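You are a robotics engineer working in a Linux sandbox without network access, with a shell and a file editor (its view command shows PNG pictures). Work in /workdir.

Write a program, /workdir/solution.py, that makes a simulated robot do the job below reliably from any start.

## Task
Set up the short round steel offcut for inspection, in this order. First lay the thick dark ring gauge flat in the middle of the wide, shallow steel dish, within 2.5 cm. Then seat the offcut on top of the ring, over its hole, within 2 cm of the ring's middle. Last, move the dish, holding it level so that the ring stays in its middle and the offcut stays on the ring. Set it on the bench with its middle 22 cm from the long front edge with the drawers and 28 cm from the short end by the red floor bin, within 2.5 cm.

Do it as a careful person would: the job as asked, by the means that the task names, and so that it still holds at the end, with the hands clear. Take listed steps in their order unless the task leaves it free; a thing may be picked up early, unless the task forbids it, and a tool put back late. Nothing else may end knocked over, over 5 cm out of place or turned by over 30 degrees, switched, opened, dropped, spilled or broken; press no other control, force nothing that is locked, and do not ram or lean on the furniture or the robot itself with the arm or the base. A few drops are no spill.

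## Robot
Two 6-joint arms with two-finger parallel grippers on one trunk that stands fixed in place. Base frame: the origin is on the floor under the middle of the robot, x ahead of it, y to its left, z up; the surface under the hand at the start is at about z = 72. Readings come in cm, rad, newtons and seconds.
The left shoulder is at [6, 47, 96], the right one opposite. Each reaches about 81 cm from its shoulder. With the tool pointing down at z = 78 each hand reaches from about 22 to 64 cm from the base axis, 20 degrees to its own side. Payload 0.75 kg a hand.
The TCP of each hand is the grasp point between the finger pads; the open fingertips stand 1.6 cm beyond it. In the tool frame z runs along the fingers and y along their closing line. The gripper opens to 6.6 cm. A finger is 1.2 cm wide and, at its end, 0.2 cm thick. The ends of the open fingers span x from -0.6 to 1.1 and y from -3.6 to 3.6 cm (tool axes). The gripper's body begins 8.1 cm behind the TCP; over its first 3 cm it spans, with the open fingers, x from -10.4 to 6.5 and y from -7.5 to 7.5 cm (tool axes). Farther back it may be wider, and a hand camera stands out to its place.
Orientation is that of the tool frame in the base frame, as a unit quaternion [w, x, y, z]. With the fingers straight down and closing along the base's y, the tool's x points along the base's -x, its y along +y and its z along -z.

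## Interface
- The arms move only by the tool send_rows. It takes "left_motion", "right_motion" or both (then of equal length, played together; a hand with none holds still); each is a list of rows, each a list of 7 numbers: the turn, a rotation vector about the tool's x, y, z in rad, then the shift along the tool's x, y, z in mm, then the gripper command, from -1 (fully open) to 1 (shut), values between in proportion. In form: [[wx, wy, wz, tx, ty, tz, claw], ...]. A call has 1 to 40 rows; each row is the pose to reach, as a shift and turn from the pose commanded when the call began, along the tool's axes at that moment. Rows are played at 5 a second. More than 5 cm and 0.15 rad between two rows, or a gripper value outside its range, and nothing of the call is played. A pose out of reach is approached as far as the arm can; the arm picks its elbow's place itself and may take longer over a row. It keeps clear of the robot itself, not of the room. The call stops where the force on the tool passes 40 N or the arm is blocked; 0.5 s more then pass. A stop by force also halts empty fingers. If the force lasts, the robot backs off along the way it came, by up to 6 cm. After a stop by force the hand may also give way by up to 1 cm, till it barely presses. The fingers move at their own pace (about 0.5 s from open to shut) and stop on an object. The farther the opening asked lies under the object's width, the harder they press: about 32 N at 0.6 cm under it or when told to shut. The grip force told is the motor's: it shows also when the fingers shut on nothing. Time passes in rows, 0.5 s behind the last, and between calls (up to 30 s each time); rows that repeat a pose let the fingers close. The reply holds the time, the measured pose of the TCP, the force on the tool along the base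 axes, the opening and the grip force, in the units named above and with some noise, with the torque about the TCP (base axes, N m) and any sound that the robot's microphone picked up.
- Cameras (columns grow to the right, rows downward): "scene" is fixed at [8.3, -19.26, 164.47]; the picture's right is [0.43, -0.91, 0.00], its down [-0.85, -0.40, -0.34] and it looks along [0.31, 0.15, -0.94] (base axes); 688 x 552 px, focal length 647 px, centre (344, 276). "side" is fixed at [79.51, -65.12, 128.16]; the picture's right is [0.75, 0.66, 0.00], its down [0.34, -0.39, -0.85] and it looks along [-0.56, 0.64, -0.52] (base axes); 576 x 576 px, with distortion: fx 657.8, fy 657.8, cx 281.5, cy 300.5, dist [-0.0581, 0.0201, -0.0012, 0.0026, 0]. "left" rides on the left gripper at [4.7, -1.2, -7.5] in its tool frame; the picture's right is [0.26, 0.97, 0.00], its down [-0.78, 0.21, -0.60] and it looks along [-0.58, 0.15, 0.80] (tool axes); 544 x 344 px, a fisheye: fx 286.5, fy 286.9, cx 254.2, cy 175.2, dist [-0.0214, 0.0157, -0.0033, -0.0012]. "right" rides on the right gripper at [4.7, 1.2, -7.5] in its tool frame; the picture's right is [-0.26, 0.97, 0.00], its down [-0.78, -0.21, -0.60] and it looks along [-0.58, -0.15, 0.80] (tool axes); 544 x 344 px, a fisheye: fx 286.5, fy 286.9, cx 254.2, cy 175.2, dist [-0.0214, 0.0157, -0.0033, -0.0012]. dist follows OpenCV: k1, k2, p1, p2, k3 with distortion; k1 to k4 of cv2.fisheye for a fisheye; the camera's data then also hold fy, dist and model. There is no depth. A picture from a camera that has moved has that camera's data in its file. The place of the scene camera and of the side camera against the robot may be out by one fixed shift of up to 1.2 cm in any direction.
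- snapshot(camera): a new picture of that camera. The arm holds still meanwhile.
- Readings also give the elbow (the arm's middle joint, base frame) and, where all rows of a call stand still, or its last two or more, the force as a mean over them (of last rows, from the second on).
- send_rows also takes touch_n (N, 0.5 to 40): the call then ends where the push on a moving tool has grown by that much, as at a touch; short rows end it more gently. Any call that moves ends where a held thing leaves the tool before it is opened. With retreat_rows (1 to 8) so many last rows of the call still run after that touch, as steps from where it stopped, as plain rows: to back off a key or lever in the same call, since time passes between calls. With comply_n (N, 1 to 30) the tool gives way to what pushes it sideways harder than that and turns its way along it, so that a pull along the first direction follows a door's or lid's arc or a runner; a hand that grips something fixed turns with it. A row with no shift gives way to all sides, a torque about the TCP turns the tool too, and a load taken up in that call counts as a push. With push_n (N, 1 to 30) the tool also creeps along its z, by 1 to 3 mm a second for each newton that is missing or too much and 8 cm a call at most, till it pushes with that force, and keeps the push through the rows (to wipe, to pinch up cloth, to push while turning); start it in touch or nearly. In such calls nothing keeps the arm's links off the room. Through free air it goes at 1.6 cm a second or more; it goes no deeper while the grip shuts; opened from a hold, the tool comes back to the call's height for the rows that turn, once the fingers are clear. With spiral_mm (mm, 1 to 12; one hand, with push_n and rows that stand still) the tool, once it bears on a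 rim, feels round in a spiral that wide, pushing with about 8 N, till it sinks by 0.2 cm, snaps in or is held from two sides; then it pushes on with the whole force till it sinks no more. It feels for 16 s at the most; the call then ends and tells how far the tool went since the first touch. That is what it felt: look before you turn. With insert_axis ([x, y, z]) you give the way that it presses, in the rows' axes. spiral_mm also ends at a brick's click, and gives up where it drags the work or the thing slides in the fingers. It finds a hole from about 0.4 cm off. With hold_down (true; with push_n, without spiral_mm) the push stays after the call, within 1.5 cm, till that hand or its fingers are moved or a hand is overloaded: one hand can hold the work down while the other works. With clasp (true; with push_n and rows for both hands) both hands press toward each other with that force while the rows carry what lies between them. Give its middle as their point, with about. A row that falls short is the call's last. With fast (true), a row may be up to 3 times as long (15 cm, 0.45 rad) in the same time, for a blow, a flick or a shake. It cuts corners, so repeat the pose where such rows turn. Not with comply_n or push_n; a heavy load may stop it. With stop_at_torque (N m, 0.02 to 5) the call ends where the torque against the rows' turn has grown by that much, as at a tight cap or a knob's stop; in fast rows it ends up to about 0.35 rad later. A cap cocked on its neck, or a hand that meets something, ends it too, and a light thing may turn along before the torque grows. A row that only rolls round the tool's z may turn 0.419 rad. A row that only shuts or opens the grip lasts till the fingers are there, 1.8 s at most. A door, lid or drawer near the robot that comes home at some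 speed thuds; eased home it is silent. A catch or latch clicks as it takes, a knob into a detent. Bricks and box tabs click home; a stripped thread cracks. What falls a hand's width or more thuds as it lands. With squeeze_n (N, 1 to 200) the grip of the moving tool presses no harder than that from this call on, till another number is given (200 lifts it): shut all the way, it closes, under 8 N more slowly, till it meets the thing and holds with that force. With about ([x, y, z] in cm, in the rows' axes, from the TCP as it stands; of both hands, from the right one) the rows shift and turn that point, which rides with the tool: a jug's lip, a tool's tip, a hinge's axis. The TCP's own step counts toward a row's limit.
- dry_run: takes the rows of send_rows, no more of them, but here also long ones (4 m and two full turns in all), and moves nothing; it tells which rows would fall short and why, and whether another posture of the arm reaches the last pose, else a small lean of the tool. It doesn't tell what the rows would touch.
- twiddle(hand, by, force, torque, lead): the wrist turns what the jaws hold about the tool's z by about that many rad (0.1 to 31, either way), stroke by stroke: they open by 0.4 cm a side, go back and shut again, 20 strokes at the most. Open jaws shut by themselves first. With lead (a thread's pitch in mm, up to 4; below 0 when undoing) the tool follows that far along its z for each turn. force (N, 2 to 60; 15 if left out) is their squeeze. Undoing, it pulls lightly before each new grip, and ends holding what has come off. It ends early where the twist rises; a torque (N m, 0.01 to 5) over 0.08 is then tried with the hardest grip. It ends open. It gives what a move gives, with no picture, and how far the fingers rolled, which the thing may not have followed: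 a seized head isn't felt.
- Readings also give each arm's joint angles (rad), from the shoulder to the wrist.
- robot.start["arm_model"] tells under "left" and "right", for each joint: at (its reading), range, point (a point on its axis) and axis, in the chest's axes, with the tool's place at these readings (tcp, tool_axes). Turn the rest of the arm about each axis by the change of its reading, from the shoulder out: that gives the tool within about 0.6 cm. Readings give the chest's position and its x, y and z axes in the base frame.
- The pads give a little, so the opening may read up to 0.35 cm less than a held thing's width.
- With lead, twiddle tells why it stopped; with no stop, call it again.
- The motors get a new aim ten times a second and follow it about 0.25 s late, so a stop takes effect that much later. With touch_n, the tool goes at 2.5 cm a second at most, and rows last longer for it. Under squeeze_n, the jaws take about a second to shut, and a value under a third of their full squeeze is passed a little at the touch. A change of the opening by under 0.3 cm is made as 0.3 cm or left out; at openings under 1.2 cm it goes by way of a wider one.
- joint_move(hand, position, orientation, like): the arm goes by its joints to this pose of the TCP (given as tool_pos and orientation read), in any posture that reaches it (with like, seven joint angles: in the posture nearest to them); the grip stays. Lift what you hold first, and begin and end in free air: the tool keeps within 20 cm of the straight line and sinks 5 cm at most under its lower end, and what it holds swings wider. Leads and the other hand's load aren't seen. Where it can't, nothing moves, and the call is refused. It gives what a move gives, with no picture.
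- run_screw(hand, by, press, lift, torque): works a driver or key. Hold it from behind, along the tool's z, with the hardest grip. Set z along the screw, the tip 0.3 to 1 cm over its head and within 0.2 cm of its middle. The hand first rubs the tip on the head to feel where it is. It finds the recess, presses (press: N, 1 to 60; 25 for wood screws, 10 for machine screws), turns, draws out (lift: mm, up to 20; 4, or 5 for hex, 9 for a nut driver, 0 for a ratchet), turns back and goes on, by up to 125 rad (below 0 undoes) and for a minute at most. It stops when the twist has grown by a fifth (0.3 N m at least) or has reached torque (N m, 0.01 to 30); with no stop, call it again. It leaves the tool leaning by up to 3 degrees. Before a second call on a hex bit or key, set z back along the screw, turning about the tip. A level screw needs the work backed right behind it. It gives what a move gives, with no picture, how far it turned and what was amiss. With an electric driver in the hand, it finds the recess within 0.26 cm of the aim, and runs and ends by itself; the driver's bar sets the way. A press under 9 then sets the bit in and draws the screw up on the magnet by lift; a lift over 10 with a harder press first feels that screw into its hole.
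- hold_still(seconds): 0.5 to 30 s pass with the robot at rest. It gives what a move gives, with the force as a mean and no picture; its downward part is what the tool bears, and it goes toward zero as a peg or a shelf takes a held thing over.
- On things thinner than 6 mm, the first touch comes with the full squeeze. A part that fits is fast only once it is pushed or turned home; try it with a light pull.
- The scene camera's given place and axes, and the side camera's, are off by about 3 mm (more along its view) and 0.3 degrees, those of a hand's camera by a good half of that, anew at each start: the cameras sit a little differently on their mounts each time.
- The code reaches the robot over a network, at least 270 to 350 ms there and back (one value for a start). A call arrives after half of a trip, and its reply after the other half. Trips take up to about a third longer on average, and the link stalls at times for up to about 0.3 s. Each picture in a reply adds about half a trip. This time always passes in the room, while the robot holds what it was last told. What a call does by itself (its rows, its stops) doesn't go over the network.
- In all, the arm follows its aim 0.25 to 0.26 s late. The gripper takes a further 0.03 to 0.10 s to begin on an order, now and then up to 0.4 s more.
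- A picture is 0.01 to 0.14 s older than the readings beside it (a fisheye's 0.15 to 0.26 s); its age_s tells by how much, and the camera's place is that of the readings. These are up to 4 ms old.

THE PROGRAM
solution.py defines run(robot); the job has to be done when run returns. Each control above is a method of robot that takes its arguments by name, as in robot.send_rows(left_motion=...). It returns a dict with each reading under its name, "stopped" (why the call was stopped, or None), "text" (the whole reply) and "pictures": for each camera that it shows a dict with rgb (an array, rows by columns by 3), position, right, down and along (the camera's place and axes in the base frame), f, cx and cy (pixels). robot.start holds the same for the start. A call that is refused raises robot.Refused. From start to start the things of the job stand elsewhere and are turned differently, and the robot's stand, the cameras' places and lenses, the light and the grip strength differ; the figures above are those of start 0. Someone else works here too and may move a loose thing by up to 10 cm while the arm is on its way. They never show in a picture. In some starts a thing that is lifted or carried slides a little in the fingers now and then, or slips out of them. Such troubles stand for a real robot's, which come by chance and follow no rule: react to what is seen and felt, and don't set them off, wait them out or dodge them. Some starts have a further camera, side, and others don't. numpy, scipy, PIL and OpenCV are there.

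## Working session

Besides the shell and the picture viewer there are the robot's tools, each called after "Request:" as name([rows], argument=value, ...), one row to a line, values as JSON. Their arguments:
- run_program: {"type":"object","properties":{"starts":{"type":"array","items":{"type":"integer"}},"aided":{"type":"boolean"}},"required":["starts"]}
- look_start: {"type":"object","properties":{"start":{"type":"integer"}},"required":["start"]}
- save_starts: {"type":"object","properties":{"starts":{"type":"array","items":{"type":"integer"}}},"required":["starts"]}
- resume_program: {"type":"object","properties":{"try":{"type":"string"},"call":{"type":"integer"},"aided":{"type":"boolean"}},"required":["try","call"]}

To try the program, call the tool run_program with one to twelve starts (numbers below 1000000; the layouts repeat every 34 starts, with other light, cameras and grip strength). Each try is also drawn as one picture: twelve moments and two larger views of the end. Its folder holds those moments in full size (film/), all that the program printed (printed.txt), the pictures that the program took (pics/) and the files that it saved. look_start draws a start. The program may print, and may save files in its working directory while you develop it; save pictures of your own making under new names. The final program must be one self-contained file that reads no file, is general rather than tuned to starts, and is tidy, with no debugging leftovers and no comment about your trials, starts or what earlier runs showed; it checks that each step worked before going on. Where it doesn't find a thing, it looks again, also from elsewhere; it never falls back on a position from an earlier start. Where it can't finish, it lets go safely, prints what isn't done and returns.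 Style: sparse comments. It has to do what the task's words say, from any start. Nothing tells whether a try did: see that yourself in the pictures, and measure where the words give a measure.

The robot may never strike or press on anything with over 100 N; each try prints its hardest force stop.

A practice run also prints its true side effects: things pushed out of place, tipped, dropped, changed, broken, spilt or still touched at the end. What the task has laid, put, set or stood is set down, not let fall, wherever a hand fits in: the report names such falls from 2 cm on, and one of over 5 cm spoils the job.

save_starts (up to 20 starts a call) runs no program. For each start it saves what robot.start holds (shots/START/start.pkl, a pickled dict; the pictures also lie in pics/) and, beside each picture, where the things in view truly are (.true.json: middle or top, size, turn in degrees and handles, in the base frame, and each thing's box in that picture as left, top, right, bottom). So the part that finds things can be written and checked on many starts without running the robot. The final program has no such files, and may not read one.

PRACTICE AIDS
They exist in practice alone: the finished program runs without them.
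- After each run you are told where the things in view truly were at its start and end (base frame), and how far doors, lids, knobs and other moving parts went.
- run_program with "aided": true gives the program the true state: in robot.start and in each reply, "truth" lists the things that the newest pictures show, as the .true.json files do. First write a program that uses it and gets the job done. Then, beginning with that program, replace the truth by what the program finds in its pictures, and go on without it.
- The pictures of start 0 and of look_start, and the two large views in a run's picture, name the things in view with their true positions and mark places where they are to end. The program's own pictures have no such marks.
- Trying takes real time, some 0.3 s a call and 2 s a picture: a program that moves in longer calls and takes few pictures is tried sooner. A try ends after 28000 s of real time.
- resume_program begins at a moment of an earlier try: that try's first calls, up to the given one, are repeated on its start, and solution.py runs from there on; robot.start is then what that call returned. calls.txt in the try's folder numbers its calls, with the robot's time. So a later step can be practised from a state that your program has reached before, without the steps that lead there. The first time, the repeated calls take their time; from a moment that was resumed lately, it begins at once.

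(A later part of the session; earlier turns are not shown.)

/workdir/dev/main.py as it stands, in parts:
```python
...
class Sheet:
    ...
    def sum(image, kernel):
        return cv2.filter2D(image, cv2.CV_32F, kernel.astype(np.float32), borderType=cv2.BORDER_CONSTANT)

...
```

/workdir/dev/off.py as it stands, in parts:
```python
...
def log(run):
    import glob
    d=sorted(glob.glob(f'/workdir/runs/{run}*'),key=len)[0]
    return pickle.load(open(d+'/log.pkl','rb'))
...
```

Request:
run_program(starts=[41,46,50,56,82,80], aided=true)

```text
start 41: the program ran to its end; ended at 523 s after 235 calls; force stops 0; side effects: none; picture: runs/034_start41/film.png
truly, at the start (base frame, cm): thread ring gauge middle [37.7, -13.9, 73.2], turned -179.0 degrees; steel parts dish middle [29.8, -31.5, 74.1], turned 163.0 degrees; steel offcut middle [30.2, -16.8, 72.7], turned -12.0 degrees; bolt middle [49.0, -9.8, 72.9], turned 180.0 degrees; bronze drive nut middle [65.0, -2.0, 74.0], turned -160.0 degrees; outfeed switch middle [61.6, -34.0, 79.7], turned to 0.0 degrees (shut 0.0, open 60.0); green start button middle [61.6, -41.0, 79.1], slid to -0.0 (shut 0.0, open 0.4); infeed switch middle [61.6, -27.0, 79.7], turned to 0.0 degrees (shut 0.0, open 60.0); bronze drive nut middle [66.0, 7.0, 74.0], turned -140.0 degrees; bronze drive nut middle [66.0, -10.0, 74.0], turned 180.0 degrees; black stop button middle [61.6, -47.5, 79.1], slid to -0.0 (shut 0.0, open 0.4); blue reset button middle [61.6, -54.0, 79.1], slid to -0.0 (shut 0.0, open 0.4)
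truly, at the end (base frame, cm): thread ring gauge middle [35.5, -6.4, 73.2], turned -103.0 degrees; steel parts dish middle [29.8, -31.5, 74.1], turned 163.0 degrees; steel offcut middle [28.4, -14.2, 72.7], turned -18.0 degrees; steel bench top top [49.0, -60.0, 72.0], turned -180.0 degrees; red emergency stop middle [63.0, -61.3, 80.9], slid to 0.0 (shut 0.0, open 0.6); black stop button middle [61.6, -47.5, 79.1], slid to -0.0 (shut 0.0, open 0.4); green start button middle [61.6, -41.0, 79.1], slid to -0.0 (shut 0.0, open 0.4); outfeed switch middle [61.6, -34.0, 79.7], turned to 0.0 degrees (shut 0.0, open 60.0); grey jog pusher button middle [71.5, -47.5, 79.1], slid to -0.0 (shut 0.0, open 0.4); gauge jaw middle [73.0, -76.0, 76.1], slid to 0.0 (shut 0.0, open 10.0); white jog dies button middle [71.5, -41.0, 79.1], slid to -0.0 (shut 0.0, open 0.4)
truly, parts that move: outfeed switch turns from 0 (shut) to 60 (open) degrees: 0 at the start, 0 to 0 on the way, 0 at the end; green start button slides from 0 (shut) to 4 (open) mm: -0 at the start, -0 to -0 on the way, -0 at the end; infeed switch turns from 0 (shut) to 60 (open) degrees: 0 at the start, 0 to 0 on the way, 0 at the end; black stop button slides from 0 (shut) to 4 (open) mm: -0 at the start, -0 to -0 on the way, -0 at the end; blue reset button slides from 0 (shut) to 4 (open) mm: -0 at the start, -0 to -0 on the way, -0 at the end; red emergency stop slides from 0 (shut) to 6 (open) mm: 0 at the start, 0 to 0 on the way, 0 at the end; yellow zero button slides from 0 (shut) to 4 (open) mm: -0 at the start, -0 to -0 on the way, -0 at the end; grey jog pusher button slides from 0 (shut) to 4 (open) mm: -0 at the start, -0 to -0 on the way, -0 at the end
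Setback: the ring is not where it was.
drop 7.2 moving -> dist 9.9 z 74.5 tilt 90
moved [35.4, -6.4, 73.2] 0 dist 25.7
drop 7.7  -> dist 14.6 z 73.2 tilt 180
drop 5.7  -> dist 4.2 z 75.8 tilt 146
moved [36.6, -15.0, 73.2] 180 dist 17.8
drop 5.9 moving -> dist 14.8 z 73.2 tilt 0
drop 7.3  -> dist 13.5 z 73.2 tilt 180
drop 6.7 moving -> dist 11.0 z 74.5 tilt 90
moved [35.5, -6.4, 73.2] 180 dist 25.7
moved [35.5, -6.4, 73.2] 180 dist 25.7
Done.
RESULT ring 25.7 offcut 10.5 tilt 0 goal 43.9 most dish tilt 0

start 46: the program ran to its end; ended at 717 s after 307 calls; force stops 0; side effects: none; picture: runs/034_start46/film.png
truly, at the start (base frame, cm): thread ring gauge middle [35.2, -30.2, 73.2], turned -90.0 degrees; steel parts dish middle [42.8, -44.7, 74.1], turned -61.0 degrees; steel offcut middle [40.2, -24.7, 72.7], turned 23.0 degrees; steel bench top top [49.0, -65.0, 72.0], turned -180.0 degrees; bolt middle [49.0, -22.2, 72.9], turned 180.0 degrees; outfeed switch middle [61.6, -39.0, 79.7], turned to 0.0 degrees (shut 0.0, open 60.0); infeed switch middle [61.6, -32.0, 79.7], turned to 0.0 degrees (shut 0.0, open 60.0); green start button middle [61.6, -46.0, 79.1], slid to -0.0 (shut 0.0, open 0.4); black stop button middle [61.6, -52.5, 79.1], slid to -0.0 (shut 0.0, open 0.4); bronze drive nut middle [65.0, -7.0, 74.0], turned -160.0 degrees; blue reset button middle [61.6, -59.0, 79.1], slid to -0.0 (shut 0.0, open 0.4); bronze drive nut middle [66.0, 2.0, 74.0], turned -140.0 degrees; bronze drive nut middle [66.0, -15.0, 74.0], turned 180.0 degrees
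truly, at the end (base frame, cm): thread ring gauge middle [37.0, -18.4, 73.2], turned 108.0 degrees; steel parts dish middle [43.2, -45.5, 74.1], turned -58.0 degrees; steel offcut middle [40.2, -24.7, 72.7], turned 23.0 degrees; steel bench top top [49.0, -65.0, 72.0], turned -180.0 degrees; blue reset button middle [61.6, -59.0, 79.1], slid to -0.0 (shut 0.0, open 0.4); red emergency stop middle [63.0, -66.3, 80.9], slid to 0.0 (shut 0.0, open 0.6); black stop button middle [61.6, -52.5, 79.1], slid to -0.0 (shut 0.0, open 0.4); green start button middle [61.6, -46.0, 79.1], slid to -0.0 (shut 0.0, open 0.4); outfeed switch middle [61.6, -39.0, 79.7], turned to 0.0 degrees (shut 0.0, open 60.0); yellow zero button middle [71.5, -59.0, 79.1], slid to -0.0 (shut 0.0, open 0.4); infeed switch middle [61.6, -32.0, 79.7], turned to 0.0 degrees (shut 0.0, open 60.0)
truly, parts that move: outfeed switch turns from 0 (shut) to 60 (open) degrees: 0 at the start, 0 to 0 on the way, 0 at the end; infeed switch turns from 0 (shut) to 60 (open) degrees: 0 at the start, 0 to 0 on the way, 0 at the end; green start button slides from 0 (shut) to 4 (open) mm: -0 at the start, -0 to -0 on the way, -0 at the end; black stop button slides from 0 (shut) to 4 (open) mm: -0 at the start, -0 to -0 on the way, -0 at the end; blue reset button slides from 0 (shut) to 4 (open) mm: -0 at the start, -0 to -0 on the way, -0 at the end; red emergency stop slides from 0 (shut) to 6 (open) mm: 0 at the start, 0 to 0 on the way, 0 at the end; yellow zero button slides from 0 (shut) to 4 (open) mm: -0 at the start, -0 to -0 on the way, -0 at the end; grey jog pusher button slides from 0 (shut) to 4 (open) mm: -0 at the start, -0 to -0 on the way, -0 at the end
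drop 7.4 moving -> dist 10.8 z 74.5 tilt 90
Setback: the right arm stopped in row 7 (right hand): the held thing left the tool; the commanded pose is now the measured one.
Setback: the right arm stopped in row 11 (right hand): the held thing left the tool; the commanded pose is now the measured one.
drop 7.7  -> dist 12.8 z 74.5 tilt 90
moved [32.0, -18.4, 73.2] 0 dist 29.3
drop 5.7 moving -> dist 2.7 z 75.9 tilt 90
Setback: the right arm stopped in row 11 (right hand): the held thing left the tool; the commanded pose is now the measured one.
drop 6.2  -> dist 3.1 z 75.9 tilt 90
moved [32.4, -14.2, 73.2] 0 dist 33.1
drop 6.4  -> dist 3.2 z 75.9 tilt 90
Setback: the right arm stopped in row 6 (right hand): the held thing left the tool; the commanded pose is now the measured one.
moved [37.5, -19.1, 73.2] 0 dist 27.1
drop 6.3  -> dist 4.2 z 75.9 tilt 90
moved [37.0, -18.4, 73.2] 180 dist 27.8
moved [37.0, -18.4, 73.2] 180 dist 27.8
Done.
RESULT ring 27.8 offcut 7.1 tilt 0 goal 53.0 most dish tilt 0

start 50: the program ran to its end; ended at 662 s after 329 calls; force stops 0; side effects: none; picture: runs/034_start50/film.png
truly, at the start (base frame, cm): thread ring gauge middle [24.5, -12.4, 73.2], turned -177.0 degrees; steel parts dish middle [40.0, -38.2, 74.1], turned -36.0 degrees; steel offcut middle [29.3, -5.1, 72.7], turned 84.0 degrees; steel bench top top [54.0, -65.0, 72.0], turned 180.0 degrees; outfeed switch middle [66.6, -39.0, 79.7], turned to 0.0 degrees (shut 0.0, open 60.0); green start button middle [66.6, -46.0, 79.1], slid to -0.0 (shut 0.0, open 0.4); infeed switch middle [66.6, -32.0, 79.7], turned to 0.0 degrees (shut 0.0, open 60.0); black stop button middle [66.6, -52.5, 79.1], slid to -0.0 (shut 0.0, open 0.4); bolt middle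 [46.9, -7.0, 72.9], turned 180.0 degrees; blue reset button middle [66.6, -59.0, 79.1], slid to -0.0 (shut 0.0, open 0.4); work lamp switch middle [76.5, -39.0, 79.7], turned to 60.0 degrees (shut 0.0, open 60.0); red emergency stop middle [68.0, -66.3, 80.9], slid to 0.0 (shut 0.0, open 0.6); white jog dies button middle [76.5, -46.0, 79.1], slid to -0.0 (shut 0.0, open 0.4); coolant pump switch middle [76.5, -32.0, 79.7], turned to 60.0 degrees (shut 0.0, open 60.0); grey jog pusher button middle [76.5, -52.5, 79.1], slid to -0.0 (shut 0.0, open 0.4)
truly, at the end (base frame, cm): thread ring gauge middle [33.7, -18.5, 73.2], turned -115.0 degrees; steel parts dish middle [35.8, -38.7, 74.1], turned -41.0 degrees; steel offcut middle [29.3, -5.1, 72.7], turned 84.0 degrees; steel bench top top [54.0, -65.0, 72.0], turned 180.0 degrees; red emergency stop middle [68.0, -66.3, 80.9], slid to 0.0 (shut 0.0, open 0.6); green start button middle [66.6, -46.0, 79.1], slid to -0.0 (shut 0.0, open 0.4); outfeed switch middle [66.6, -39.0, 79.7], turned to 0.0 degrees (shut 0.0, open 60.0)
truly, parts that move: outfeed switch turns from 0 (shut) to 60 (open) degrees: 0 at the start, 0 to 0 on the way, 0 at the end; green start button slides from 0 (shut) to 4 (open) mm: -0 at the start, -0 to -0 on the way, -0 at the end; infeed switch turns from 0 (shut) to 60 (open) degrees: 0 at the start, 0 to 0 on the way, 0 at the end; black stop button slides from 0 (shut) to 4 (open) mm: -0 at the start, -0 to -0 on the way, -0 at the end; blue reset button slides from 0 (shut) to 4 (open) mm: -0 at the start, -0 to -0 on the way, -0 at the end; work lamp switch turns from 0 (shut) to 60 (open) degrees: 60 at the start, 60 to 60 on the way, 60 at the end; red emergency stop slides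 from 0 (shut) to 6 (open) mm: 0 at the start, 0 to 0 on the way, 0 at the end; white jog dies button slides from 0 (shut) to 4 (open) mm: -0 at the start, -0 to -0 on the way, -0 at the end
drop 8.4  -> dist 11.0 z 74.5 tilt 90
moved [33.0, -18.8, 73.2] 0 dist 20.6
drop 6.7 moving -> dist 10.9 z 74.5 tilt 90
moved [33.6, -18.4, 73.2] 0 dist 20.3
drop 7.4 moving -> dist 10.0 z 73.2 tilt 0
drop 6.3 moving -> dist 10.9 z 74.5 tilt 90
moved [33.5, -17.9, 73.2] 0 dist 20.9
drop 7.3  -> dist 9.2 z 74.5 tilt 90
moved [33.6, -18.2, 73.2] 0 dist 20.6
drop 6.9 moving -> dist 12.1 z 74.5 tilt 90
moved [33.7, -18.5, 73.2] 0 dist 20.3
moved [33.7, -18.5, 73.2] 0 dist 20.3
Done.
RESULT ring 20.3 offcut 14.1 tilt 0 goal 46.0 most dish tilt 0

start 56: the program ran to its end; ended at 609 s after 307 calls; force stops 0; side effects: thread ring gauge was let fall 4 cm into its place; picture: runs/034_start56/film.png
truly, at the start (base frame, cm): thread ring gauge middle [55.1, -18.8, 73.2], turned 109.0 degrees; steel parts dish middle [44.6, -33.8, 74.1], turned -104.0 degrees; steel offcut middle [45.8, -18.8, 72.7], turned 133.0 degrees; bolt middle [59.0, -8.2, 72.9], turned 180.0 degrees; infeed switch middle [71.6, -27.0, 79.7], turned to 0.0 degrees (shut 0.0, open 60.0); left bench drawer middle [42.5, -10.0, 60.3], slid to 0.0 (shut 0.0, open 38.0); outfeed switch middle [71.6, -34.0, 79.7], turned to 0.0 degrees (shut 0.0, open 60.0); green start button middle [71.6, -41.0, 79.1], slid to -0.0 (shut 0.0, open 0.4); black stop button middle [71.6, -47.5, 79.1], slid to -0.0 (shut 0.0, open 0.4)
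truly, at the end (base frame, cm): thread ring gauge middle [42.0, -24.7, 73.2], turned 135.0 degrees; steel parts dish middle [44.7, -33.9, 74.1], turned -104.0 degrees; steel offcut middle [45.8, -18.8, 72.7], turned 133.0 degrees; steel bench top top [59.0, -60.0, 72.0], turned -180.0 degrees; red emergency stop middle [73.0, -61.3, 80.9], slid to 0.0 (shut 0.0, open 0.6); black stop button middle [71.6, -47.5, 79.1], slid to -0.0 (shut 0.0, open 0.4); green start button middle [71.6, -41.0, 79.1], slid to -0.0 (shut 0.0, open 0.4); outfeed switch middle [71.6, -34.0, 79.7], turned to 0.0 degrees (shut 0.0, open 60.0)
truly, parts that move: infeed switch turns from 0 (shut) to 60 (open) degrees: 0 at the start, 0 to 0 on the way, 0 at the end; left bench drawer slides from 0 (shut) to 380 (open) mm: 0 at the start, 0 to 0 on the way, 0 at the end; outfeed switch turns from 0 (shut) to 60 (open) degrees: 0 at the start, 0 to 0 on the way, 0 at the end; green start button slides from 0 (shut) to 4 (open) mm: -0 at the start, -0 to -0 on the way, -0 at the end; black stop button slides from 0 (shut) to 4 (open) mm: -0 at the start, -0 to -0 on the way, -0 at the end; red emergency stop slides from 0 (shut) to 6 (open) mm: 0 at the start, 0 to 0 on the way, 0 at the end; blue reset button slides from 0 (shut) to 4 (open) mm: -0 at the start, -0 to -0 on the way, -0 at the end; coolant pump switch turns from 0 (shut) to 60 (open) degrees: 60 at the start, 60 to 60 on the way, 60 at the end
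Setback: the ring is not where it was.
drop 7.0 moving -> dist 16.0 z 73.2 tilt 180
drop 5.7 moving -> dist 11.2 z 74.5 tilt 90
moved [32.3, -19.0, 73.2] 180 dist 19.2
drop 6.1 moving -> dist 14.7 z 73.2 tilt 0
drop 7.9  -> dist 10.2 z 74.5 tilt 90
moved [34.0, -18.4, 73.2] 0 dist 18.7
Setback: the right arm stopped in row 6 (right hand): the arm was blocked (hand on something outside); the commanded pose is now the measured one.
Setback: the ring is not where it was.
drop 6.3  -> dist 13.1 z 73.2 tilt 180
drop 5.9 moving -> dist 9.6 z 73.2 tilt 180
moved [42.0, -24.7, 73.2] 180 dist 9.6
Done.
RESULT ring 9.6 offcut 7.0 tilt 0 goal 45.9 most dish tilt 0

start 82: the program ran to its end; ended at 982 s after 602 calls; force stops 0; side effects: none; picture: runs/034_start82/film.png
truly, at the start (base frame, cm): thread ring gauge middle [28.9, -9.6, 73.2], turned -55.0 degrees; steel parts dish middle [33.5, -35.0, 74.1], turned 86.0 degrees; steel offcut middle [23.4, 0.0, 72.7], turned 105.0 degrees; bolt middle [45.0, -2.0, 72.9], turned 180.0 degrees; left bench drawer middle [37.5, -10.0, 60.3], slid to 0.0 (shut 0.0, open 38.0); outfeed switch middle [66.6, -34.0, 79.7], turned to 0.0 degrees (shut 0.0, open 60.0); infeed switch middle [66.6, -27.0, 79.7], turned to 0.0 degrees (shut 0.0, open 60.0); green start button middle [66.6, -41.0, 79.1], slid to -0.0 (shut 0.0, open 0.4); black stop button middle [66.6, -47.5, 79.1], slid to -0.0 (shut 0.0, open 0.4); blue reset button middle [66.6, -54.0, 79.1], slid to -0.0 (shut 0.0, open 0.4)
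truly, at the end (base frame, cm): thread ring gauge middle [36.6, -23.5, 74.5], turned 169.0 degrees; steel parts dish middle [33.5, -35.0, 74.1], turned 86.0 degrees; steel offcut middle [23.4, 0.0, 72.7], turned 105.0 degrees; steel bench top top [54.0, -60.0, 72.0], turned 180.0 degrees; red emergency stop middle [68.0, -61.3, 80.9], slid to 0.0 (shut 0.0, open 0.6); black stop button middle [66.6, -47.5, 79.1], slid to -0.0 (shut 0.0, open 0.4)
truly, parts that move: left bench drawer slides from 0 (shut) to 380 (open) mm: 0 at the start, 0 to 0 on the way, 0 at the end; outfeed switch turns from 0 (shut) to 60 (open) degrees: 0 at the start, 0 to 0 on the way, 0 at the end; infeed switch turns from 0 (shut) to 60 (open) degrees: 0 at the start, 0 to 0 on the way, 0 at the end; green start button slides from 0 (shut) to 4 (open) mm: -0 at the start, -0 to -0 on the way, -0 at the end; black stop button slides from 0 (shut) to 4 (open) mm: -0 at the start, -0 to -0 on the way, -0 at the end; blue reset button slides from 0 (shut) to 4 (open) mm: -0 at the start, -0 to -0 on the way, -0 at the end; yellow zero button slides from 0 (shut) to 4 (open) mm: -0 at the start, -0 to -0 on the way, -0 at the end; work lamp switch turns from 0 (shut) to 60 (open) degrees: 60 at the start, 60 to 60 on the way, 60 at the end
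drop 8.2 moving -> dist 9.6 z 74.8 tilt 60
moved [33.6, -17.1, 73.2] 0 dist 17.9
drop 7.3  -> dist 15.8 z 73.2 tilt 180
drop 8.2  -> dist 11.1 z 74.5 tilt 90
Setback: the fingers don't get around the ring.
Setback: the ring doesn't get to its place.
Setback: the fingers don't get around the ring.
Setback: the fingers don't get around the ring.
Setback: the fingers don't get around the ring.
Setback: the fingers don't get around the ring.
Setback: the fingers don't get around the ring.
Setback: the fingers don't get around the ring.
Setback: the fingers don't get around the ring.
Setback: the fingers don't get around the ring.
Setback: the fingers don't get around the ring.
Setback: the fingers don't get around the ring.
Not done: lay.
RESULT ring 11.9 offcut 27.0 tilt 0 goal 47.6 most dish tilt 0

start 80: the program ran to its end; ended at 602 s after 260 calls; force stops 0; side effects: none; picture: runs/034_start80/film.png
truly, at the start (base frame, cm): thread ring gauge middle [35.2, -30.2, 73.2], turned -90.0 degrees; steel parts dish middle [42.8, -44.7, 74.1], turned -61.0 degrees; steel offcut middle [40.2, -24.7, 72.7], turned 23.0 degrees; steel bench top top [49.0, -65.0, 72.0], turned 180.0 degrees; outfeed switch middle [61.6, -39.0, 79.7], turned to 0.0 degrees (shut 0.0, open 60.0); green start button middle [61.6, -46.0, 79.1], slid to -0.0 (shut 0.0, open 0.4); infeed switch middle [61.6, -32.0, 79.7], turned to 0.0 degrees (shut 0.0, open 60.0); black stop button middle [61.6, -52.5, 79.1], slid to -0.0 (shut 0.0, open 0.4); bolt middle [49.0, -22.2, 72.9], turned 180.0 degrees; blue reset button middle [61.6, -59.0, 79.1], slid to -0.0 (shut 0.0, open 0.4); work lamp switch middle [71.5, -39.0, 79.7], turned to 60.0 degrees (shut 0.0, open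 60.0); white jog dies button middle [71.5, -46.0, 79.1], slid to -0.0 (shut 0.0, open 0.4); red emergency stop middle [63.0, -66.3, 80.9], slid to 0.0 (shut 0.0, open 0.6); coolant pump switch middle [71.5, -32.0, 79.7], turned to 60.0 degrees (shut 0.0, open 60.0); grey jog pusher button middle [71.5, -52.5, 79.1], slid to -0.0 (shut 0.0, open 0.4); yellow zero button middle [71.5, -59.0, 79.1], slid to -0.0 (shut 0.0, open 0.4)
truly, at the end (base frame, cm): thread ring gauge middle [34.2, -17.6, 73.2], turned 27.0 degrees; steel parts dish middle [42.8, -44.7, 74.1], turned -61.0 degrees; steel offcut middle [40.2, -24.7, 72.7], turned 23.0 degrees; steel bench top top [49.0, -65.0, 72.0], turned 180.0 degrees; blue reset button middle [61.6, -59.0, 79.1], slid to -0.0 (shut 0.0, open 0.4); red emergency stop middle [63.0, -66.3, 80.9], slid to 0.0 (shut 0.0, open 0.6); black stop button middle [61.6, -52.5, 79.1], slid to -0.0 (shut 0.0, open 0.4); green start button middle [61.6, -46.0, 79.1], slid to -0.0 (shut 0.0, open 0.4); outfeed switch middle [61.6, -39.0, 79.7], turned to 0.0 degrees (shut 0.0, open 60.0); yellow zero button middle [71.5, -59.0, 79.1], slid to -0.0 (shut 0.0, open 0.4); infeed switch middle [61.6, -32.0, 79.7], turned to 0.0 degrees (shut 0.0, open 60.0); white jog dies button middle [71.5, -46.0, 79.1], slid to -0.0 (shut 0.0, open 0.4); work lamp switch middle [71.5, -39.0, 79.7], turned to 60.0 degrees (shut 0.0, open 60.0)
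truly, parts that move: outfeed switch turns from 0 (shut) to 60 (open) degrees: 0 at the start, 0 to 0 on the way, 0 at the end; green start button slides from 0 (shut) to 4 (open) mm: -0 at the start, -0 to -0 on the way, -0 at the end; infeed switch turns from 0 (shut) to 60 (open) degrees: 0 at the start, 0 to 0 on the way, 0 at the end; black stop button slides from 0 (shut) to 4 (open) mm: -0 at the start, -0 to -0 on the way, -0 at the end; blue reset button slides from 0 (shut) to 4 (open) mm: -0 at the start, -0 to -0 on the way, -0 at the end; work lamp switch turns from 0 (shut) to 60 (open) degrees: 60 at the start, 60 to 60 on the way, 60 at the end; white jog dies button slides from 0 (shut) to 4 (open) mm: -0 at the start, -0 to -0 on the way, -0 at the end; red emergency stop slides from 0 (shut) to 6 (open) mm: 0 at the start, 0 to 0 on the way, 0 at the end
drop 7.8  -> dist 13.0 z 74.5 tilt 90
Setback: the right arm stopped in row 9 (right hand): the held thing left the tool; the commanded pose is now the measured one.
drop 7.5 moving -> dist 3.5 z 75.9 tilt 90
moved [34.4, -17.3, 73.2] 180 dist 28.7
drop 6.5 moving -> dist 10.0 z 74.5 tilt 90
Setback: the right arm stopped in row 8 (right hand): the held thing left the tool; the commanded pose is now the measured one.
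drop 8.4  -> dist 15.3 z 73.2 tilt 180
drop 7.9 moving -> dist 10.6 z 74.5 tilt 90
moved [34.7, -16.8, 73.2] 180 dist 29.1
drop 6.2 moving -> dist 3.0 z 75.9 tilt 90
moved [34.2, -17.6, 73.2] 180 dist 28.4
moved [34.2, -17.6, 73.2] 180 dist 28.4
Done.
RESULT ring 28.4 offcut 9.3 tilt 0 goal 52.1 most dish tilt 0
```

```bash
cd /workdir/runs; grep -n -A48 'drop 8.2  -> dist 11.1' 034_start82/dbg.txt | grep -v 'find\|reg \|news' | cut -c1-170 | head -20; awk '/drop 8.2  -> dist 11.1/{f=1} f' 034_start82/dbg.txt | grep -v 'find\|reg \|news' | cut -c1-170 | sed -n 1,75p
```

```text
380:drop 8.2  -> dist 11.1 z 74.5 tilt 90
381-  [126 right] 
384-  go right [ 34.6 -27.5  87. ] [30.  1. -2.] miss [ 0.18 -0.13 -0.05] [ 0.1 -0.  -0.3]
385-  !! call 128 None ['right hand out of reach, approached as far as the arm can: row 1 (row 1: joint 4 at its end (1 is at the shoulder); short by 3.0 cm and 0.087 rad
386-  go right [ 36. -61.  96.] [-25.   0.   0.] miss [-1.19 33.4  -9.01] [54.9  0.6 -1.9]
387-  !! call 129 None ['right hand out of reach, approached as far as the arm can: row 12 (row 12: joint 4 at its end (1 is at the shoulder); short by 2.6 cm and 0.087 r
388-  go right [ 36. -61.  96.] [-25.   0.   0.] miss [-0.81  7.24 -2.79] [12.  -0.5 -2.2]
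389-  go right [ 36. -61.  96.] [-25.   0.   0.] miss [-0.18 -0.03 -0.14] [-0.3  0.  -2.1]
390-  [131 scene] 
drop 8.2  -> dist 11.1 z 74.5 tilt 90
  [126 right] 
  go right [ 34.6 -27.5  87. ] [30.  1. -2.] miss [ 0.18 -0.13 -0.05] [ 0.1 -0.  -0.3]
  !! call 128 None ['right hand out of reach, approached as far as the arm can: row 1 (row 1: joint 4 at its end (1 is at the shoulder); short by 3.0 cm and 0.087 rad)']
  go right [ 36. -61.  96.] [-25.   0.   0.] miss [-1.19 33.4  -9.01] [54.9  0.6 -1.9]
  !! call 129 None ['right hand out of reach, approached as far as the arm can: row 12 (row 12: joint 4 at its end (1 is at the shoulder); short by 2.6 cm and 0.087 rad)'
  go right [ 36. -61.  96.] [-25.   0.   0.] miss [-0.81  7.24 -2.79] [12.  -0.5 -2.2]
  go right [ 36. -61.  96.] [-25.   0.   0.] miss [-0.18 -0.03 -0.14] [-0.3  0.  -2.1]
  [131 scene] 
 survey {'dish': [34.5, -36.0, 72.0], 'ring': [35.8, -25.0, 72.0], 'offcut': [24.3, -0.9, 72.0]}
route right lying [ 36. -25.  72.] [ 36.  -16.   72.6] [[90, -5, 0], [45, 35, 0]] 0.5
  !! call 132 None ['right hand out of reach, approached as far as the arm can: row 1 (row 1: joint 4 at its end (1 is at the shoulder); short by 0.9 cm and 0.07 rad)']
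  go right [ 35.8 -23.9  87. ] [90. -5.  0.] miss [  0.17 -36.63   8.58] [-114.1    4.8   -2.2]
  !! call 133 None ['right hand out of reach, approached as far as the arm can: row 3 (row 3: joint 4, 6 at its end (1 is at the shoulder); short by 1.2 cm and 0.087 rad)
  go right [ 35.8 -25.   72. ] [90. -5.  0.] miss [  0.18 -33.13   8.88] [-108.9    5.9   -2.1]
  !! call 134 None ['right hand out of reach, approached as far as the arm can: row 1 (row 1: joint 4, 6 at its end (1 is at the shoulder); short by 0.6 cm and 0.052 rad)
  go right [ 35.8 -25.   72. ] [90. -5.  0.] miss [  0.26 -32.3    8.86] [-107.2    6.5   -2.1]
  [135 right] 
  !! call 136 None ['right hand out of reach, approached as far as the arm can: row 2 (row 2: joint 4, 6 at its end (1 is at the shoulder); short by 0.9 cm and 0.052 rad)
  go right [ 35.8 -25.   72. ] [90. -5.  0.] miss [ -0.35 -30.94  15.11] [-105.1    6.5   -2.4]
  !! call 137 None ['right hand out of reach, approached as far as the arm can: row 2 (row 2: joint 4, 6 at its end (1 is at the shoulder); short by 0.7 cm and 0.052 rad)
  go right [ 35.8 -25.   72. ] [90. -5.  0.] miss [ -0.93 -29.7   14.47] [-103.     5.2   -2.4]
  !! call 138 None ['right hand out of reach, approached as far as the arm can: row 2 (row 2: joint 4, 6 at its end (1 is at the shoulder); short by 0.9 cm and 0.052 rad)
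  go right [ 35.8 -25.   72. ] [90. -5.  0.] miss [ -1.46 -28.6   13.67] [-100.7    4.6   -2.7]
  !! call 139 None ['right hand out of reach, approached as far as the arm can: row 2 (row 2: joint 4, 6 at its end (1 is at the shoulder); short by 0.9 cm and 0.052 rad)
  go right [ 35.8 -25.   72. ] [90. -5.  0.] miss [ -1.97 -27.63  13.09] [-98.4   3.8  -2.9]
  !! call 140 None ['right hand out of reach, approached as far as the arm can: row 2 (row 2: joint 4, 6 at its end (1 is at the shoulder); short by 0.7 cm and 0.052 rad)
  go right [ 35.8 -25.   72. ] [90. -5.  0.] miss [ -2.67 -26.83  12.39] [-95.9   2.9  -3.4]
  !! call 141 None ['right hand out of reach, approached as far as the arm can: row 2 (row 2: joint 6 at its end (1 is at the shoulder); short by 0.7 cm and 0.052 rad)']
  go right [ 35.8 -25.   72. ] [90. -5.  0.] miss [ -3.17 -26.03  11.75] [-93.4   2.4  -3.9]
  [142 right] 
  !! call 143 None ['right hand out of reach, approached as far as the arm can: row 2 (row 2: joint 6 at its end (1 is at the shoulder); short by 0.7 cm and 0.052 rad)']
  go right [ 35.8 -25.   72. ] [90. -5.  0.] miss [ -3.73 -25.22  11.33] [-90.9   1.4  -4.1]
  !! call 144 None ['right hand out of reach, approached as far as the arm can: row 2 (row 2: joint 6 at its end (1 is at the shoulder); short by 0.7 cm and 0.052 rad)']
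  go right [ 35.8 -25.   72. ] [90. -5.  0.] miss [ -4.24 -24.43  10.69] [-88.4   1.   -4.5]
  !! call 145 None ['right hand out of reach, approached as far as the arm can: row 2 (row 2: joint 6 at its end (1 is at the shoulder); short by 0.8 cm and 0.052 rad)']
  go right [ 35.8 -25.   72. ] [90. -5.  0.] miss [ -4.2  -23.17  14.17] [-85.2   0.8  -4.9]
  !! call 146 None ['right hand out of reach, approached as far as the arm can: row 2 (row 2: joint 6 at its end (1 is at the shoulder); short by 0.8 cm and 0.052 rad)']
  go right [ 35.8 -25.   72. ] [90. -5.  0.] miss [ -4.73 -22.3   13.37] [-82.4  -0.1  -5.2]
  [147 right] 
  off [-8.63 22.59 10.65]
  !! call 148 None ['right hand out of reach, approached as far as the arm can: row 2 (row 2: joint 6 at its end (1 is at the shoulder); short by 0.7 cm and 0.052 rad)']
  go right [ 35.8 -25.   72. ] [90. -5.  0.] miss [ -5.05 -22.     8.61] [-80.5  -0.2  -5. ]
  !! call 149 None ['right hand out of reach, approached as far as the arm can: row 2 (row 2: joint 6 at its end (1 is at the shoulder); short by 0.7 cm and 0.052 rad)']
  go right [ 35.8 -25.   72. ] [90. -5.  0.] miss [ -4.64 -21.2    8.21] [-77.6   0.4  -5.5]
  [150 right] 
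  !! call 151 None ['right hand out of reach, approached as far as the arm can: row 2 (row 2: joint 6 at its end (1 is at the shoulder); short by 0.7 cm and 0.052 rad)']
  go right [ 35.8 -25.   72. ] [90. -5.  0.] miss [ -4.34 -20.38   7.77] [-74.8   0.8  -5.8]
  !! call 152 None ['right hand out of reach, approached as far as the arm can: row 2 (row 2: joint 6 at its end (1 is at the shoulder); short by 0.7 cm and 0.052 rad)']
  go right [ 35.8 -25.   72. ] [90. -5.  0.] miss [ -4.   -19.38   7.46] [-72.6   1.6  -5.9]
  !! call 153 None ['right hand out of reach, approached as far as the arm can: row 2 (row 2: joint 6 at its end (1 is at the shoulder); short by 0.8 cm and 0.07 rad)']
  go right [ 35.8 -25.   72. ] [90. -5.  0.] miss [ -3.65 -17.9   11.21] [-69.2   1.9  -6.6]
  !! call 154 None ['right hand out of reach, approached as far as the arm can: row 2 (row 2: joint 6 at its end (1 is at the shoulder); short by 0.7 cm and 0.07 rad)']
  go right [ 35.8 -25.   72. ] [90. -5.  0.] miss [ -3.46 -16.93  10.56] [-66.4   2.3  -6.8]
  [155 right] 
  off [-10.38  15.27   8.31]
  !! call 156 None ['right hand out of reach, approached as far as the arm can: row 2 (row 2: joint 6 at its end (1 is at the shoulder); short by 0.6 cm and 0.052 rad)']
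  go right [ 35.8 -25.   72. ] [90. -5.  0.] miss [ -3.19 -16.56   5.8 ] [-64.1   2.9  -7. ]
  !! call 157 None ['right hand out of reach, approached as far as the arm can: row 2 (row 2: joint 6 at its end (1 is at the shoulder); short by 0.6 cm and 0.052 rad)']
  go right [ 35.8 -25.   72. ] [90. -5.  0.] miss [ -3.51 -15.81   5.19] [-61.5   2.   -7.2]
  [158 right] 
  !! call 159 None ['right hand out of reach, approached as far as the arm can: row 2 (row 2: joint 6 at its end (1 is at the shoulder); short by 0.6 cm and 0.052 rad)']
  go right [ 35.8 -25.   72. ] [90. -5.  0.] miss [ -3.06 -14.77   4.91] [-59.1   3.1  -7.6]
  !! call 160 None ['right hand out of reach, approached as far as the arm can: row 2 (row 2: joint 6 at its end (1 is at the shoulder); short by 0.6 cm and 0.052 rad)']
  go right [ 35.8 -25.   72. ] [90. -5.  0.] miss [ -2.9  -13.89   4.5 ] [-56.5   3.5  -7.9]
  !! call 161 None ['right hand out of reach, approached as far as the arm can: row 1 (row 1: joint 6 at its end (1 is at the shoulder); short by 0.5 cm and 0.035 rad)']
  go right [ 35.8 -25.   72. ] [90. -5.  0.] miss [ -3.06 -12.85   8.54] [-54.6   3.1  -8.4]
  !! call 162 None ['right hand out of reach, approached as far as the arm can: row 1 (row 1: joint 6 at its end (1 is at the shoulder); short by 0.4 cm and 0.035 rad)']
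  go right [ 35.8 -25.   72. ] [90. -5.  0.] miss [ -2.8  -12.32   8.26] [-53.5   3.8  -8.5]
  [163 right] 
  off [-9.72  9.33  6.74]
  [164 right] 
Setback: the fingers don't get around the ring.
  go right [ 32.3 -36.5  87. ] [36. -1. -8.] miss [-0.06  0.19  0.01] [-0.1  0.3 -0.5]
  !! call 166 None ['right hand out of reach, approached as far as the arm can: row 2 (row 2: joint 6 at its end (1 is at the shoulder); short by 1.3 cm and 0.035 rad)']
```

```bash
cd /workdir/runs; grep -v 'find\|reg \|news' 034_start56/dbg.txt | grep -B22 -A14 'Setback.*blocked' | cut -c1-220
```

```text
  [178 scene] 
 survey {'dish': [44.8, -33.1, 72.0], 'ring': [34.2, -17.6, 72.0], 'offcut': [46.0, -18.1, 72.0]}
route right ring [ 34. -18.  72.] [ 45. -33.  73.] [[45, 0, 0], [15, 0, 0]] 0.1
  go right [ 34.2 -17.6  87. ] [45.  0.  0.] miss [-1.56 -1.43  8.37] [-0.8  9.5 -4. ]
  go right [ 34.2 -17.6  72. ] [45.  0.  0.] miss [-0.05  0.55  0.47] [ 1.5  1.  -4.2]
  go right [ 34.2 -17.6  72. ] [45.  0.  0.] miss [ 0.09  0.1  -0.29] [ 1.1  0.4 -4.3]
  [182 right] 
  go right [ 34.2 -17.6  72. ] [45.  0.  0.] miss [-0.54  0.57 -0.19] [ 1.5  0.2 -3.3]
  go right [ 34.2 -17.6  72. ] [45.  0.  0.] miss [ 0.29 -0.22 -0.2 ] [-0.1  0.2 -3.4]
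  [185 right] 
  go right [ 34.2 -17.6  72. ] [45.  0.  0.] miss [-0.12  0.87  0.37] [ 1.5  1.6 -3.3]
  go right [ 34.2 -17.6  72. ] [45.  0.  0.] miss [-0.52  0.43 -0.31] [ 1.4  0.  -3.2]
  [188 right] {'gauge': ([33.9, -18.2, 73.2], 0)}
  off [-0.03 -0.46 -0.27]
  go right [ 34.  -17.5  72. ] [45.  0.  0.] miss [-0.07 -0.68 -0.31] [-0.1 -1.2 -3.2]
  go right [ 34.  -17.5  72. ] [45.  0.  0.] miss [ 0.26 -0.75 -0.32] [-0.2 -0.7 -3.2]
  [191 right] 
  off [-0.32  0.71 -0.38]
  go right [ 34.  -17.5  72. ] [45.  0.  0.] miss [ 0.44 -0.92 -3.27] [-0.3 -0.6 -3.3]
  !! call 193 stopped in row 6 (right hand): the arm was blocked (hand on something outside); the commanded pose is now the measured one ['stopped in row 6 (right hand): the arm was blocked (hand on something outside); t
  go right [ 34.1 -17.8  81. ] [45. -1. -3.] miss [-0.15 -0.09 -0.41] [ 0.3 -0.3 -1.6]
  [195 right] 
Setback: the right arm stopped in row 6 (right hand): the arm was blocked (hand on something outside); the commanded pose is now the measured one.
  go right [ 33.5 -17.4  87. ] [45. -1. -5.] miss [ 0.04 -0.24  0.13] [ 0.1 -0.2 -0.4]
  !! call 197 None ['right hand out of reach, approached as far as the arm can: row 1 (row 1: joint 4, 6 at its end (1 is at the shoulder); short by 2.8 cm and 0.105 rad)']
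  go right [ 36. -61.  96.] [-25.   0.   0.] miss [-2.42 43.39 -8.8 ] [70.  -0.9 -5.3]
  !! call 198 None ['right hand out of reach, approached as far as the arm can: row 7 (row 7: joint 4 at its end (1 is at the shoulder); short by 2.4 cm and 0.087 rad)']
  go right [ 36. -61.  96.] [-25.   0.   0.] miss [-1.1  29.76 -5.45] [46.8  1.3 -5.4]
  !! call 199 None ['right hand out of reach, approached as far as the arm can: row 5 (row 5: joint 4 at its end (1 is at the shoulder); short by 2.9 cm and 0.087 rad)']
  go right [ 36. -61.  96.] [-25.   0.   0.] miss [-1.08 19.87 -2.98] [30.8  2.1 -5.4]
  [200 scene] 
 survey {'dish': [44.8, -33.1, 72.0], 'ring': [34.2, -17.4, 72.0], 'offcut': [46.0, -18.1, 72.0]}
route right ring [ 34. -17.  72.] [ 45. -33.  73.] [[60, 0, 0], [15, 0, 0]] 0.2
  !! call 201 None ['right hand out of reach, approached as far as the arm can: row 5 (row 5: joint 4, 6 at its end (1 is at the shoulder); short by 0.9 cm and 0.052 rad)']
  go right [ 34.2 -17.4  87. ] [60.  0.  0.] miss [ -0.14 -14.94   4.11] [-34.3   2.2  -5.3]
  !! call 202 None ['right hand out of reach, approached as far as the arm can: row 1 (row 1: joint 4, 6 at its end (1 is at the shoulder); short by 0.7 cm and 0.035 rad)']
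  go right [ 34.2 -17.4  72. ] [60.  0.  0.] miss [  0.85 -14.75   6.76] [-32.9   2.5  -5.2]
```

```bash
cd /workdir/dev; cat > joints.py <<'E'
import sys,off,numpy as np
run,a,b=sys.argv[1],int(sys.argv[2]),int(sys.argv[3]); side=sys.argv[4] if len(sys.argv)>4 else 'right'
L=off.log(run); n=0
if a==0: print(np.round(np.degrees(L[0][2]['arm_model'][side]['range'])))
for name,kw,o in L:
    if name in('start','look','follow'): continue
    n+=1
    if a<=n<=b and name=='send_rows' and side+'_motion' in kw:
        print(n,len(kw[side+'_motion']),np.round(np.degrees(o[side+'_joint angles'])).astype(int),np.round(o[side+'_tool_pos'],1),o[side+'_force'],'REACH'*('out of reach' in o['text']))
E
python3 joints.py 034_start82 0 0; python3 joints.py 034_start82 108 135; echo; python3 joints.py 034_start56 160 204; grep -c 'out of reach' ../runs/0{2,3}*/dbg.txt | grep -v ':0'
```

```text
[[-175.  175.]
 [-104.   70.]
 [   0.    0.]
 [   2.  178.]
 [-175.  175.]
 [-105.  126.]
 [-175.  175.]]
108 7 [  46   26    0  107  174  -43 -173] [ 35.7 -18.2  79.9] [2.9, 3.0, 5.0] REACH
110 7 [  46   29    0  109  174  -39 -173] [ 35.4 -18.2  77.2] [3.2, 3.1, 4.4] REACH
111 5 [  46   31    0  109  174  -37 -173] [ 35.2 -18.3  75.6] [-3.1, -2.8, 5.4] REACH
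113 4 [  46   33    0  109  174  -36 -173] [ 35.1 -18.3  74.7] [-5.7, -3.3, 5.0] REACH
114 3 [  46   33    0  109  174  -36 -173] [ 35.1 -18.4  74.2] [-8.3, -6.2, 6.0] REACH
116 3 [  46   33    0  109  174  -36 -173] [ 35.2 -18.4  74.2] [-7.5, -6.1, 5.7] 
117 9 [  46   30    0  109  174  -41 -173] [ 34.9 -18.9  76.7] [7.8, 8.9, -13.8] 
118 4 [  46   29    0  109  174  -40 -173] [ 35.3 -18.4  77.4] [-0.9, 1.1, -12.6] 
120 4 [  44   27    0  112  174  -38 -172] [ 35.2 -20.2  77.2] [10.4, 11.3, -11.0] 
121 4 [  44   25    0  112  174  -41 -169] [ 35.3 -20.6  79. ] [-3.0, -2.2, -13.6] 
122 7 [  38   20    0  121  174  -37 -166] [ 35.  -25.9  79.1] [10.8, 10.1, -11.1] 
123 3 [  38   20    0  121  174  -37 -166] [ 35.2 -26.   79.3] [2.5, 2.7, -8.4] 
124 5 [  38   16    0  120  174  -42 -166] [ 35.2 -26.   82.1] [-1.3, -2.4, -10.2] 
127 4 [  38    9    0  117  174  -51 -166] [ 35.4 -26.1  87. ] [-2.7, -1.7, -9.7] 
128 16 [  38    9    0  117  174  -51 -166] [ 35.4 -26.1  87. ] [-1.3, -1.1, -9.4] REACH
129 16 [  -9   -6    0  123  174  -62 -171] [ 35.6 -53.3  93.3] [-11.6, 3.7, -4.6] REACH
130 6 [ -21   -4    0  114  174  -67 -171] [ 36.  -60.8  96. ] [-11.1, 6.3, -5.6] 
132 26 [ -21   -4    0  115  174  -67 -171] [ 36.2 -60.2  95.7] [13.1, -6.3, 0.9] REACH
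133 28 [ -15   -7    0  118  174  -65 -171] [ 36.  -57.1  95.7] [13.9, -1.4, 2.1] REACH
134 26 [ -14   -8    0  119  174  -64 -171] [ 36.  -56.2  95.7] [14.7, -1.0, 2.8] REACH

160 3 [  44   18    0  133  173    8 -174] [ 35.5 -18.1  80.2] [17.8, -10.1, 7.0] 
162 7 [  43   25    0  132  175   14 -176] [ 36.  -18.1  76.8] [-5.9, -7.4, 6.2] 
163 3 [  43   25    0  132  175   14 -176] [ 36.  -18.   76.8] [-5.5, -7.0, 5.2] REACH
165 3 [  43   26    0  132  175   15 -175] [ 36.1 -17.8  76.8] [-1.9, -0.4, 4.1] 
166 3 [  44   26    0  132  175   14 -176] [ 35.7 -17.7  76.6] [0.8, -2.1, 2.1] 
168 5 [  44   26    0  132  175   14 -176] [ 35.6 -17.8  76.2] [-7.8, -5.7, 5.5] REACH
169 6 [  44   27    0  132  175   15 -176] [ 35.6 -17.7  76. ] [-8.1, -9.2, 11.0] 
171 3 [  44   27    0  132  175   16 -176] [ 35.7 -17.7  76. ] [-6.2, -5.8, 7.4] 
172 9 [  44   12    0  140  168    9 -169] [ 33.3 -20.1  81.8] [8.2, 8.9, -10.4] 
174 5 [  44   -1    0  145  129    2 -129] [ 31.  -22.   85.9] [10.8, 6.8, -5.0] REACH
175 18 [  42   -4    0  147  127    0 -125] [ 31.  -24.4  86.2] [12.5, 7.8, -4.0] REACH
176 18 [ -23   -2    0  113  177  -66 -176] [ 36.8 -61.2  95.5] [-12.6, 5.9, -5.1] 
177 4 [ -23   -2    0  113  177  -66 -176] [ 36.9 -61.2  95.5] [-10.6, 5.7, -4.0] 
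179 19 [  47    2    0  108  177  -58 -177] [ 33.3 -19.1  95.7] [-8.0, -12.1, -3.1] 
180 8 [  49   20    0  106  177  -51 -177] [ 34.  -16.7  84.6] [-9.6, -11.1, 1.2] 
181 3 [  48   21    0  105  176  -51 -177] [ 34.3 -17.   83.8] [-11.4, -10.6, 2.2] 
183 8 [  48   30    0  108  177  -40 -177] [ 34.2 -17.   77. ] [3.8, 2.8, 6.8] 
184 3 [  46   30    0  108  177  -40 -177] [ 35.1 -17.8  76.9] [-6.8, -5.0, -0.5] 
186 5 [  47   33    0  108  176  -35 -177] [ 34.7 -16.8  74.6] [3.2, 2.0, 6.1] 
187 3 [  47   34    0  108  176  -36 -177] [ 34.3 -17.2  73.9] [1.2, 2.0, 4.1] 
189 3 [  46   34    0  108  177  -37 -176] [ 34.6 -18.2  73.9] [4.4, 8.1, -4.1] 
190 3 [  46   34    0  108  177  -36 -177] [ 35.  -18.2  73.9] [4.1, 5.9, -4.5] 
192 6 [  46   34    0  108  177  -36 -177] [ 35.  -18.3  73.9] [2.7, 4.6, -5.2] 
193 6 [  46   34    0  108  177  -36 -177] [ 35.  -18.3  74. ] [0.2, -1.0, 0.0] 
194 10 [  47   25    0  107  175  -47 -175] [ 34.6 -18.   80.8] [0.4, -0.6, -10.0] 
196 5 [  48   17    0  104  176  -58 -176] [ 34.2 -17.7  87.3] [-1.0, -2.7, -10.3] 
197 20 [  48   17    0  104  176  -58 -176] [ 34.2 -17.7  87.4] [0.1, -0.4, -10.9] REACH
198 20 [  30    1    0  119  175  -57 -170] [ 35.8 -31.4  90.8] [13.0, 8.5, -2.7] REACH
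199 14 [  13   -7    0  123  175  -60 -171] [ 35.9 -41.5  93.2] [13.4, 3.6, -2.6] REACH
201 14 [  29   -2    0  122  175  -56 -175] [ 34.9 -32.6  91.3] [-11.7, -7.2, -0.5] REACH
202 12 [  30   -1    0  122  175  -55 -175] [ 34.9 -31.7  90.9] [-11.0, -7.9, -0.3] REACH
203 11 [  32    0    0  121  175  -54 -175] [ 34.8 -30.7  90.6] [-9.7, -7.2, 0.7] REACH
../runs/028_start102/dbg.txt:2
../runs/032_start41/dbg.txt:2
../runs/034_start50/dbg.txt:64
../runs/034_start56/dbg.txt:76
../runs/034_start80/dbg.txt:6
../runs/034_start82/dbg.txt:357
```

```bash
cd /workdir/dev; cat > wrist.py <<'E'
import sys,off,numpy as np,glob,os
for d in sorted(sum([glob.glob('/workdir/runs/'+p) for p in sys.argv[1:]],[])):
    if not os.path.exists(d+'/log.pkl'): continue
    run=d.split('/')[-1]
    try: L=off.log(run)
    except Exception: continue
    n=0; rows=[]
    for name,kw,o in L:
        if name in('start','look','follow'): continue
        n+=1
        if name=='send_rows':
            side='left' if 'left_motion' in kw else 'right'
            j=np.degrees(o[side+'_joint angles']); rows.append((j[5],abs(j[4]),abs(j[6]),n,side,o[side+'_tool_pos']))
    m=min(rows); print(run,'pitch %.0f'%m[0],m[3],m[4],np.round(m[5]).astype(int),'roll %.0f'%max(r[1] for r in rows),'spin %.0f'%max(r[2] for r in rows))
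E
python3 wrist.py '02[2-8]*' '030*' '031*' | sort -k3 -n | head -30; python3 wrist.py '028*' | wc -l; grep -B3 -A3 'out of reach' ../runs/028_start102/dbg.txt | cut -c1-200; python3 -c "
import off,numpy as np
m=off.log('034_start82')[0][2]['arm_model']['right']; print({k:np.round(v,2).tolist() for k,v in m.items()})"
```

```text
027_start77 pitch 3 40 right [ 40 -43  76] roll 62 spin 132
028_start102 pitch 3 99 right [ 42 -24  78] roll 165 spin 173
031_start52 pitch 5 136 right [ 32 -14  76] roll 110 spin 134
026_start59 pitch 8 114 right [ 31 -18  74] roll 43 spin 62
024_start59 pitch 9 109 right [ 35 -18  74] roll 12 spin 77
028_start115 pitch 9 98 right [ 42 -18  76] roll 43 spin 132
025_start41 pitch 10 135 right [ 37 -16  74] roll 31 spin 50
027_start71 pitch 11 43 right [ 31 -28  75] roll 48 spin 126
025_start46 pitch 12 112 right [ 35 -16  74] roll 9 spin 45
025_start56 pitch 12 38 right [ 44 -34  75] roll 5 spin 9
026_start41 pitch 12 109 right [ 37 -16  74] roll 28 spin 41
026_start46 pitch 12 117 right [ 35 -17  74] roll 7 spin 44
030_start209 pitch 12 97 right [ 38 -10  76] roll 77 spin 131
031_start210 pitch 12 127 right [ 39 -14  76] roll 75 spin 130
027_start74 pitch 13 102 right [ 41 -15  76] roll 65 spin 130
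030_start204 pitch 13 117 right [ 37 -18  77] roll 91 spin 128
022_start52 pitch 14 98 right [ 36 -13  77] roll 55 spin 133
027_start68 pitch 14 132 right [ 36 -18  77] roll 86 spin 127
027_start76 pitch 14 63 right [ 31 -12  75] roll 50 spin 130
025_start66 pitch 15 80 right [ 29 -24  77] roll 19 spin 26
027_start81 pitch 15 132 right [ 44 -18  77] roll 38 spin 134
030_start210 pitch 15 219 right [ 42 -22  77] roll 72 spin 130
022_start40 pitch 16 97 right [ 41 -14  76] roll 61 spin 128
022_start45 pitch 16 43 right [ 31 -34  75] roll 56 spin 130
031_start17 pitch 16 123 right [ 51 -30  76] roll 17 spin 131
031_start82 pitch 17 103 right [ 34 -35  75] roll 48 spin 128
022_start61 pitch 18 139 right [ 39 -27  76] roll 56 spin 132
031_start50 pitch 18 127 right [ 34 -12  76] roll 84 spin 131
022_start39 pitch 19 132 right [ 38 -10  76] roll 65 spin 129
026_start56 pitch 19 103 right [ 42 -17  74] roll 23 spin 43
2
  slid [-0.12  0.1   0.07] 2.08
  go right [ 40.9 -24.   75. ] [36. 30.  0.] miss [0.05 0.27 0.44] [ 0.4 -0.1  0.3]
  go right [ 40.9 -24.   75. ] [36. 30.  0.] miss [-0.08 -0.07  0.05] [-0.3 -0.2 -0. ]
  !! call 98 None ["right hand out of reach, approached as far as the arm can: row 2 (row 2: the arm can't take that pose from this posture; short by 0.7 cm and 0.035 rad)"]
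  go right [ 40.9 -24.   76.9] [33. 30.  0.] miss [-0.17 -0.06 -1.12] [1.8 0.5 0.4]
  !! call 99 None ["right hand out of reach, approached as far as the arm can: row 1 (row 1: the arm can't take that pose from this posture; short by 0.5 cm and 0.017 rad)"]
  go right [ 40.9 -24.   76.9] [33. 30.  0.] miss [-0.03 -0.19 -0.85] [1.2 0.7 0. ]
  go right [ 37.3 -36.5  76.9] [30. 30.  0.] miss [-0.28 -0.05  0.27] [-0.1 -0.4 -0.5]
  go right [ 37.3 -36.5  76.9] [30. 30.  0.] miss [-0.05 -0.14  0.01] [ 0.  -0.   0.3]Traceback (most recent call last):
  File "<string>", line 3, in <module>
    m=off.log('034_start82')[0][2]['arm_model']['right']; print({k:np.round(v,2).tolist() for k,v in m.items()})
                                                                   ~~~~~~~~^^^^^
    return _wrapfunc(a, 'round', decimals=decimals, out=out)
    return _wrapit(obj, method, *args, **kwds)
    result = getattr(arr, method)(*args, **kwds)
numpy._core._exceptions._UFuncOutputCastingError: Cannot cast ufunc 'multiply' output from dtype('float64') to dtype('bool') with casting rule 'same_kind'
```

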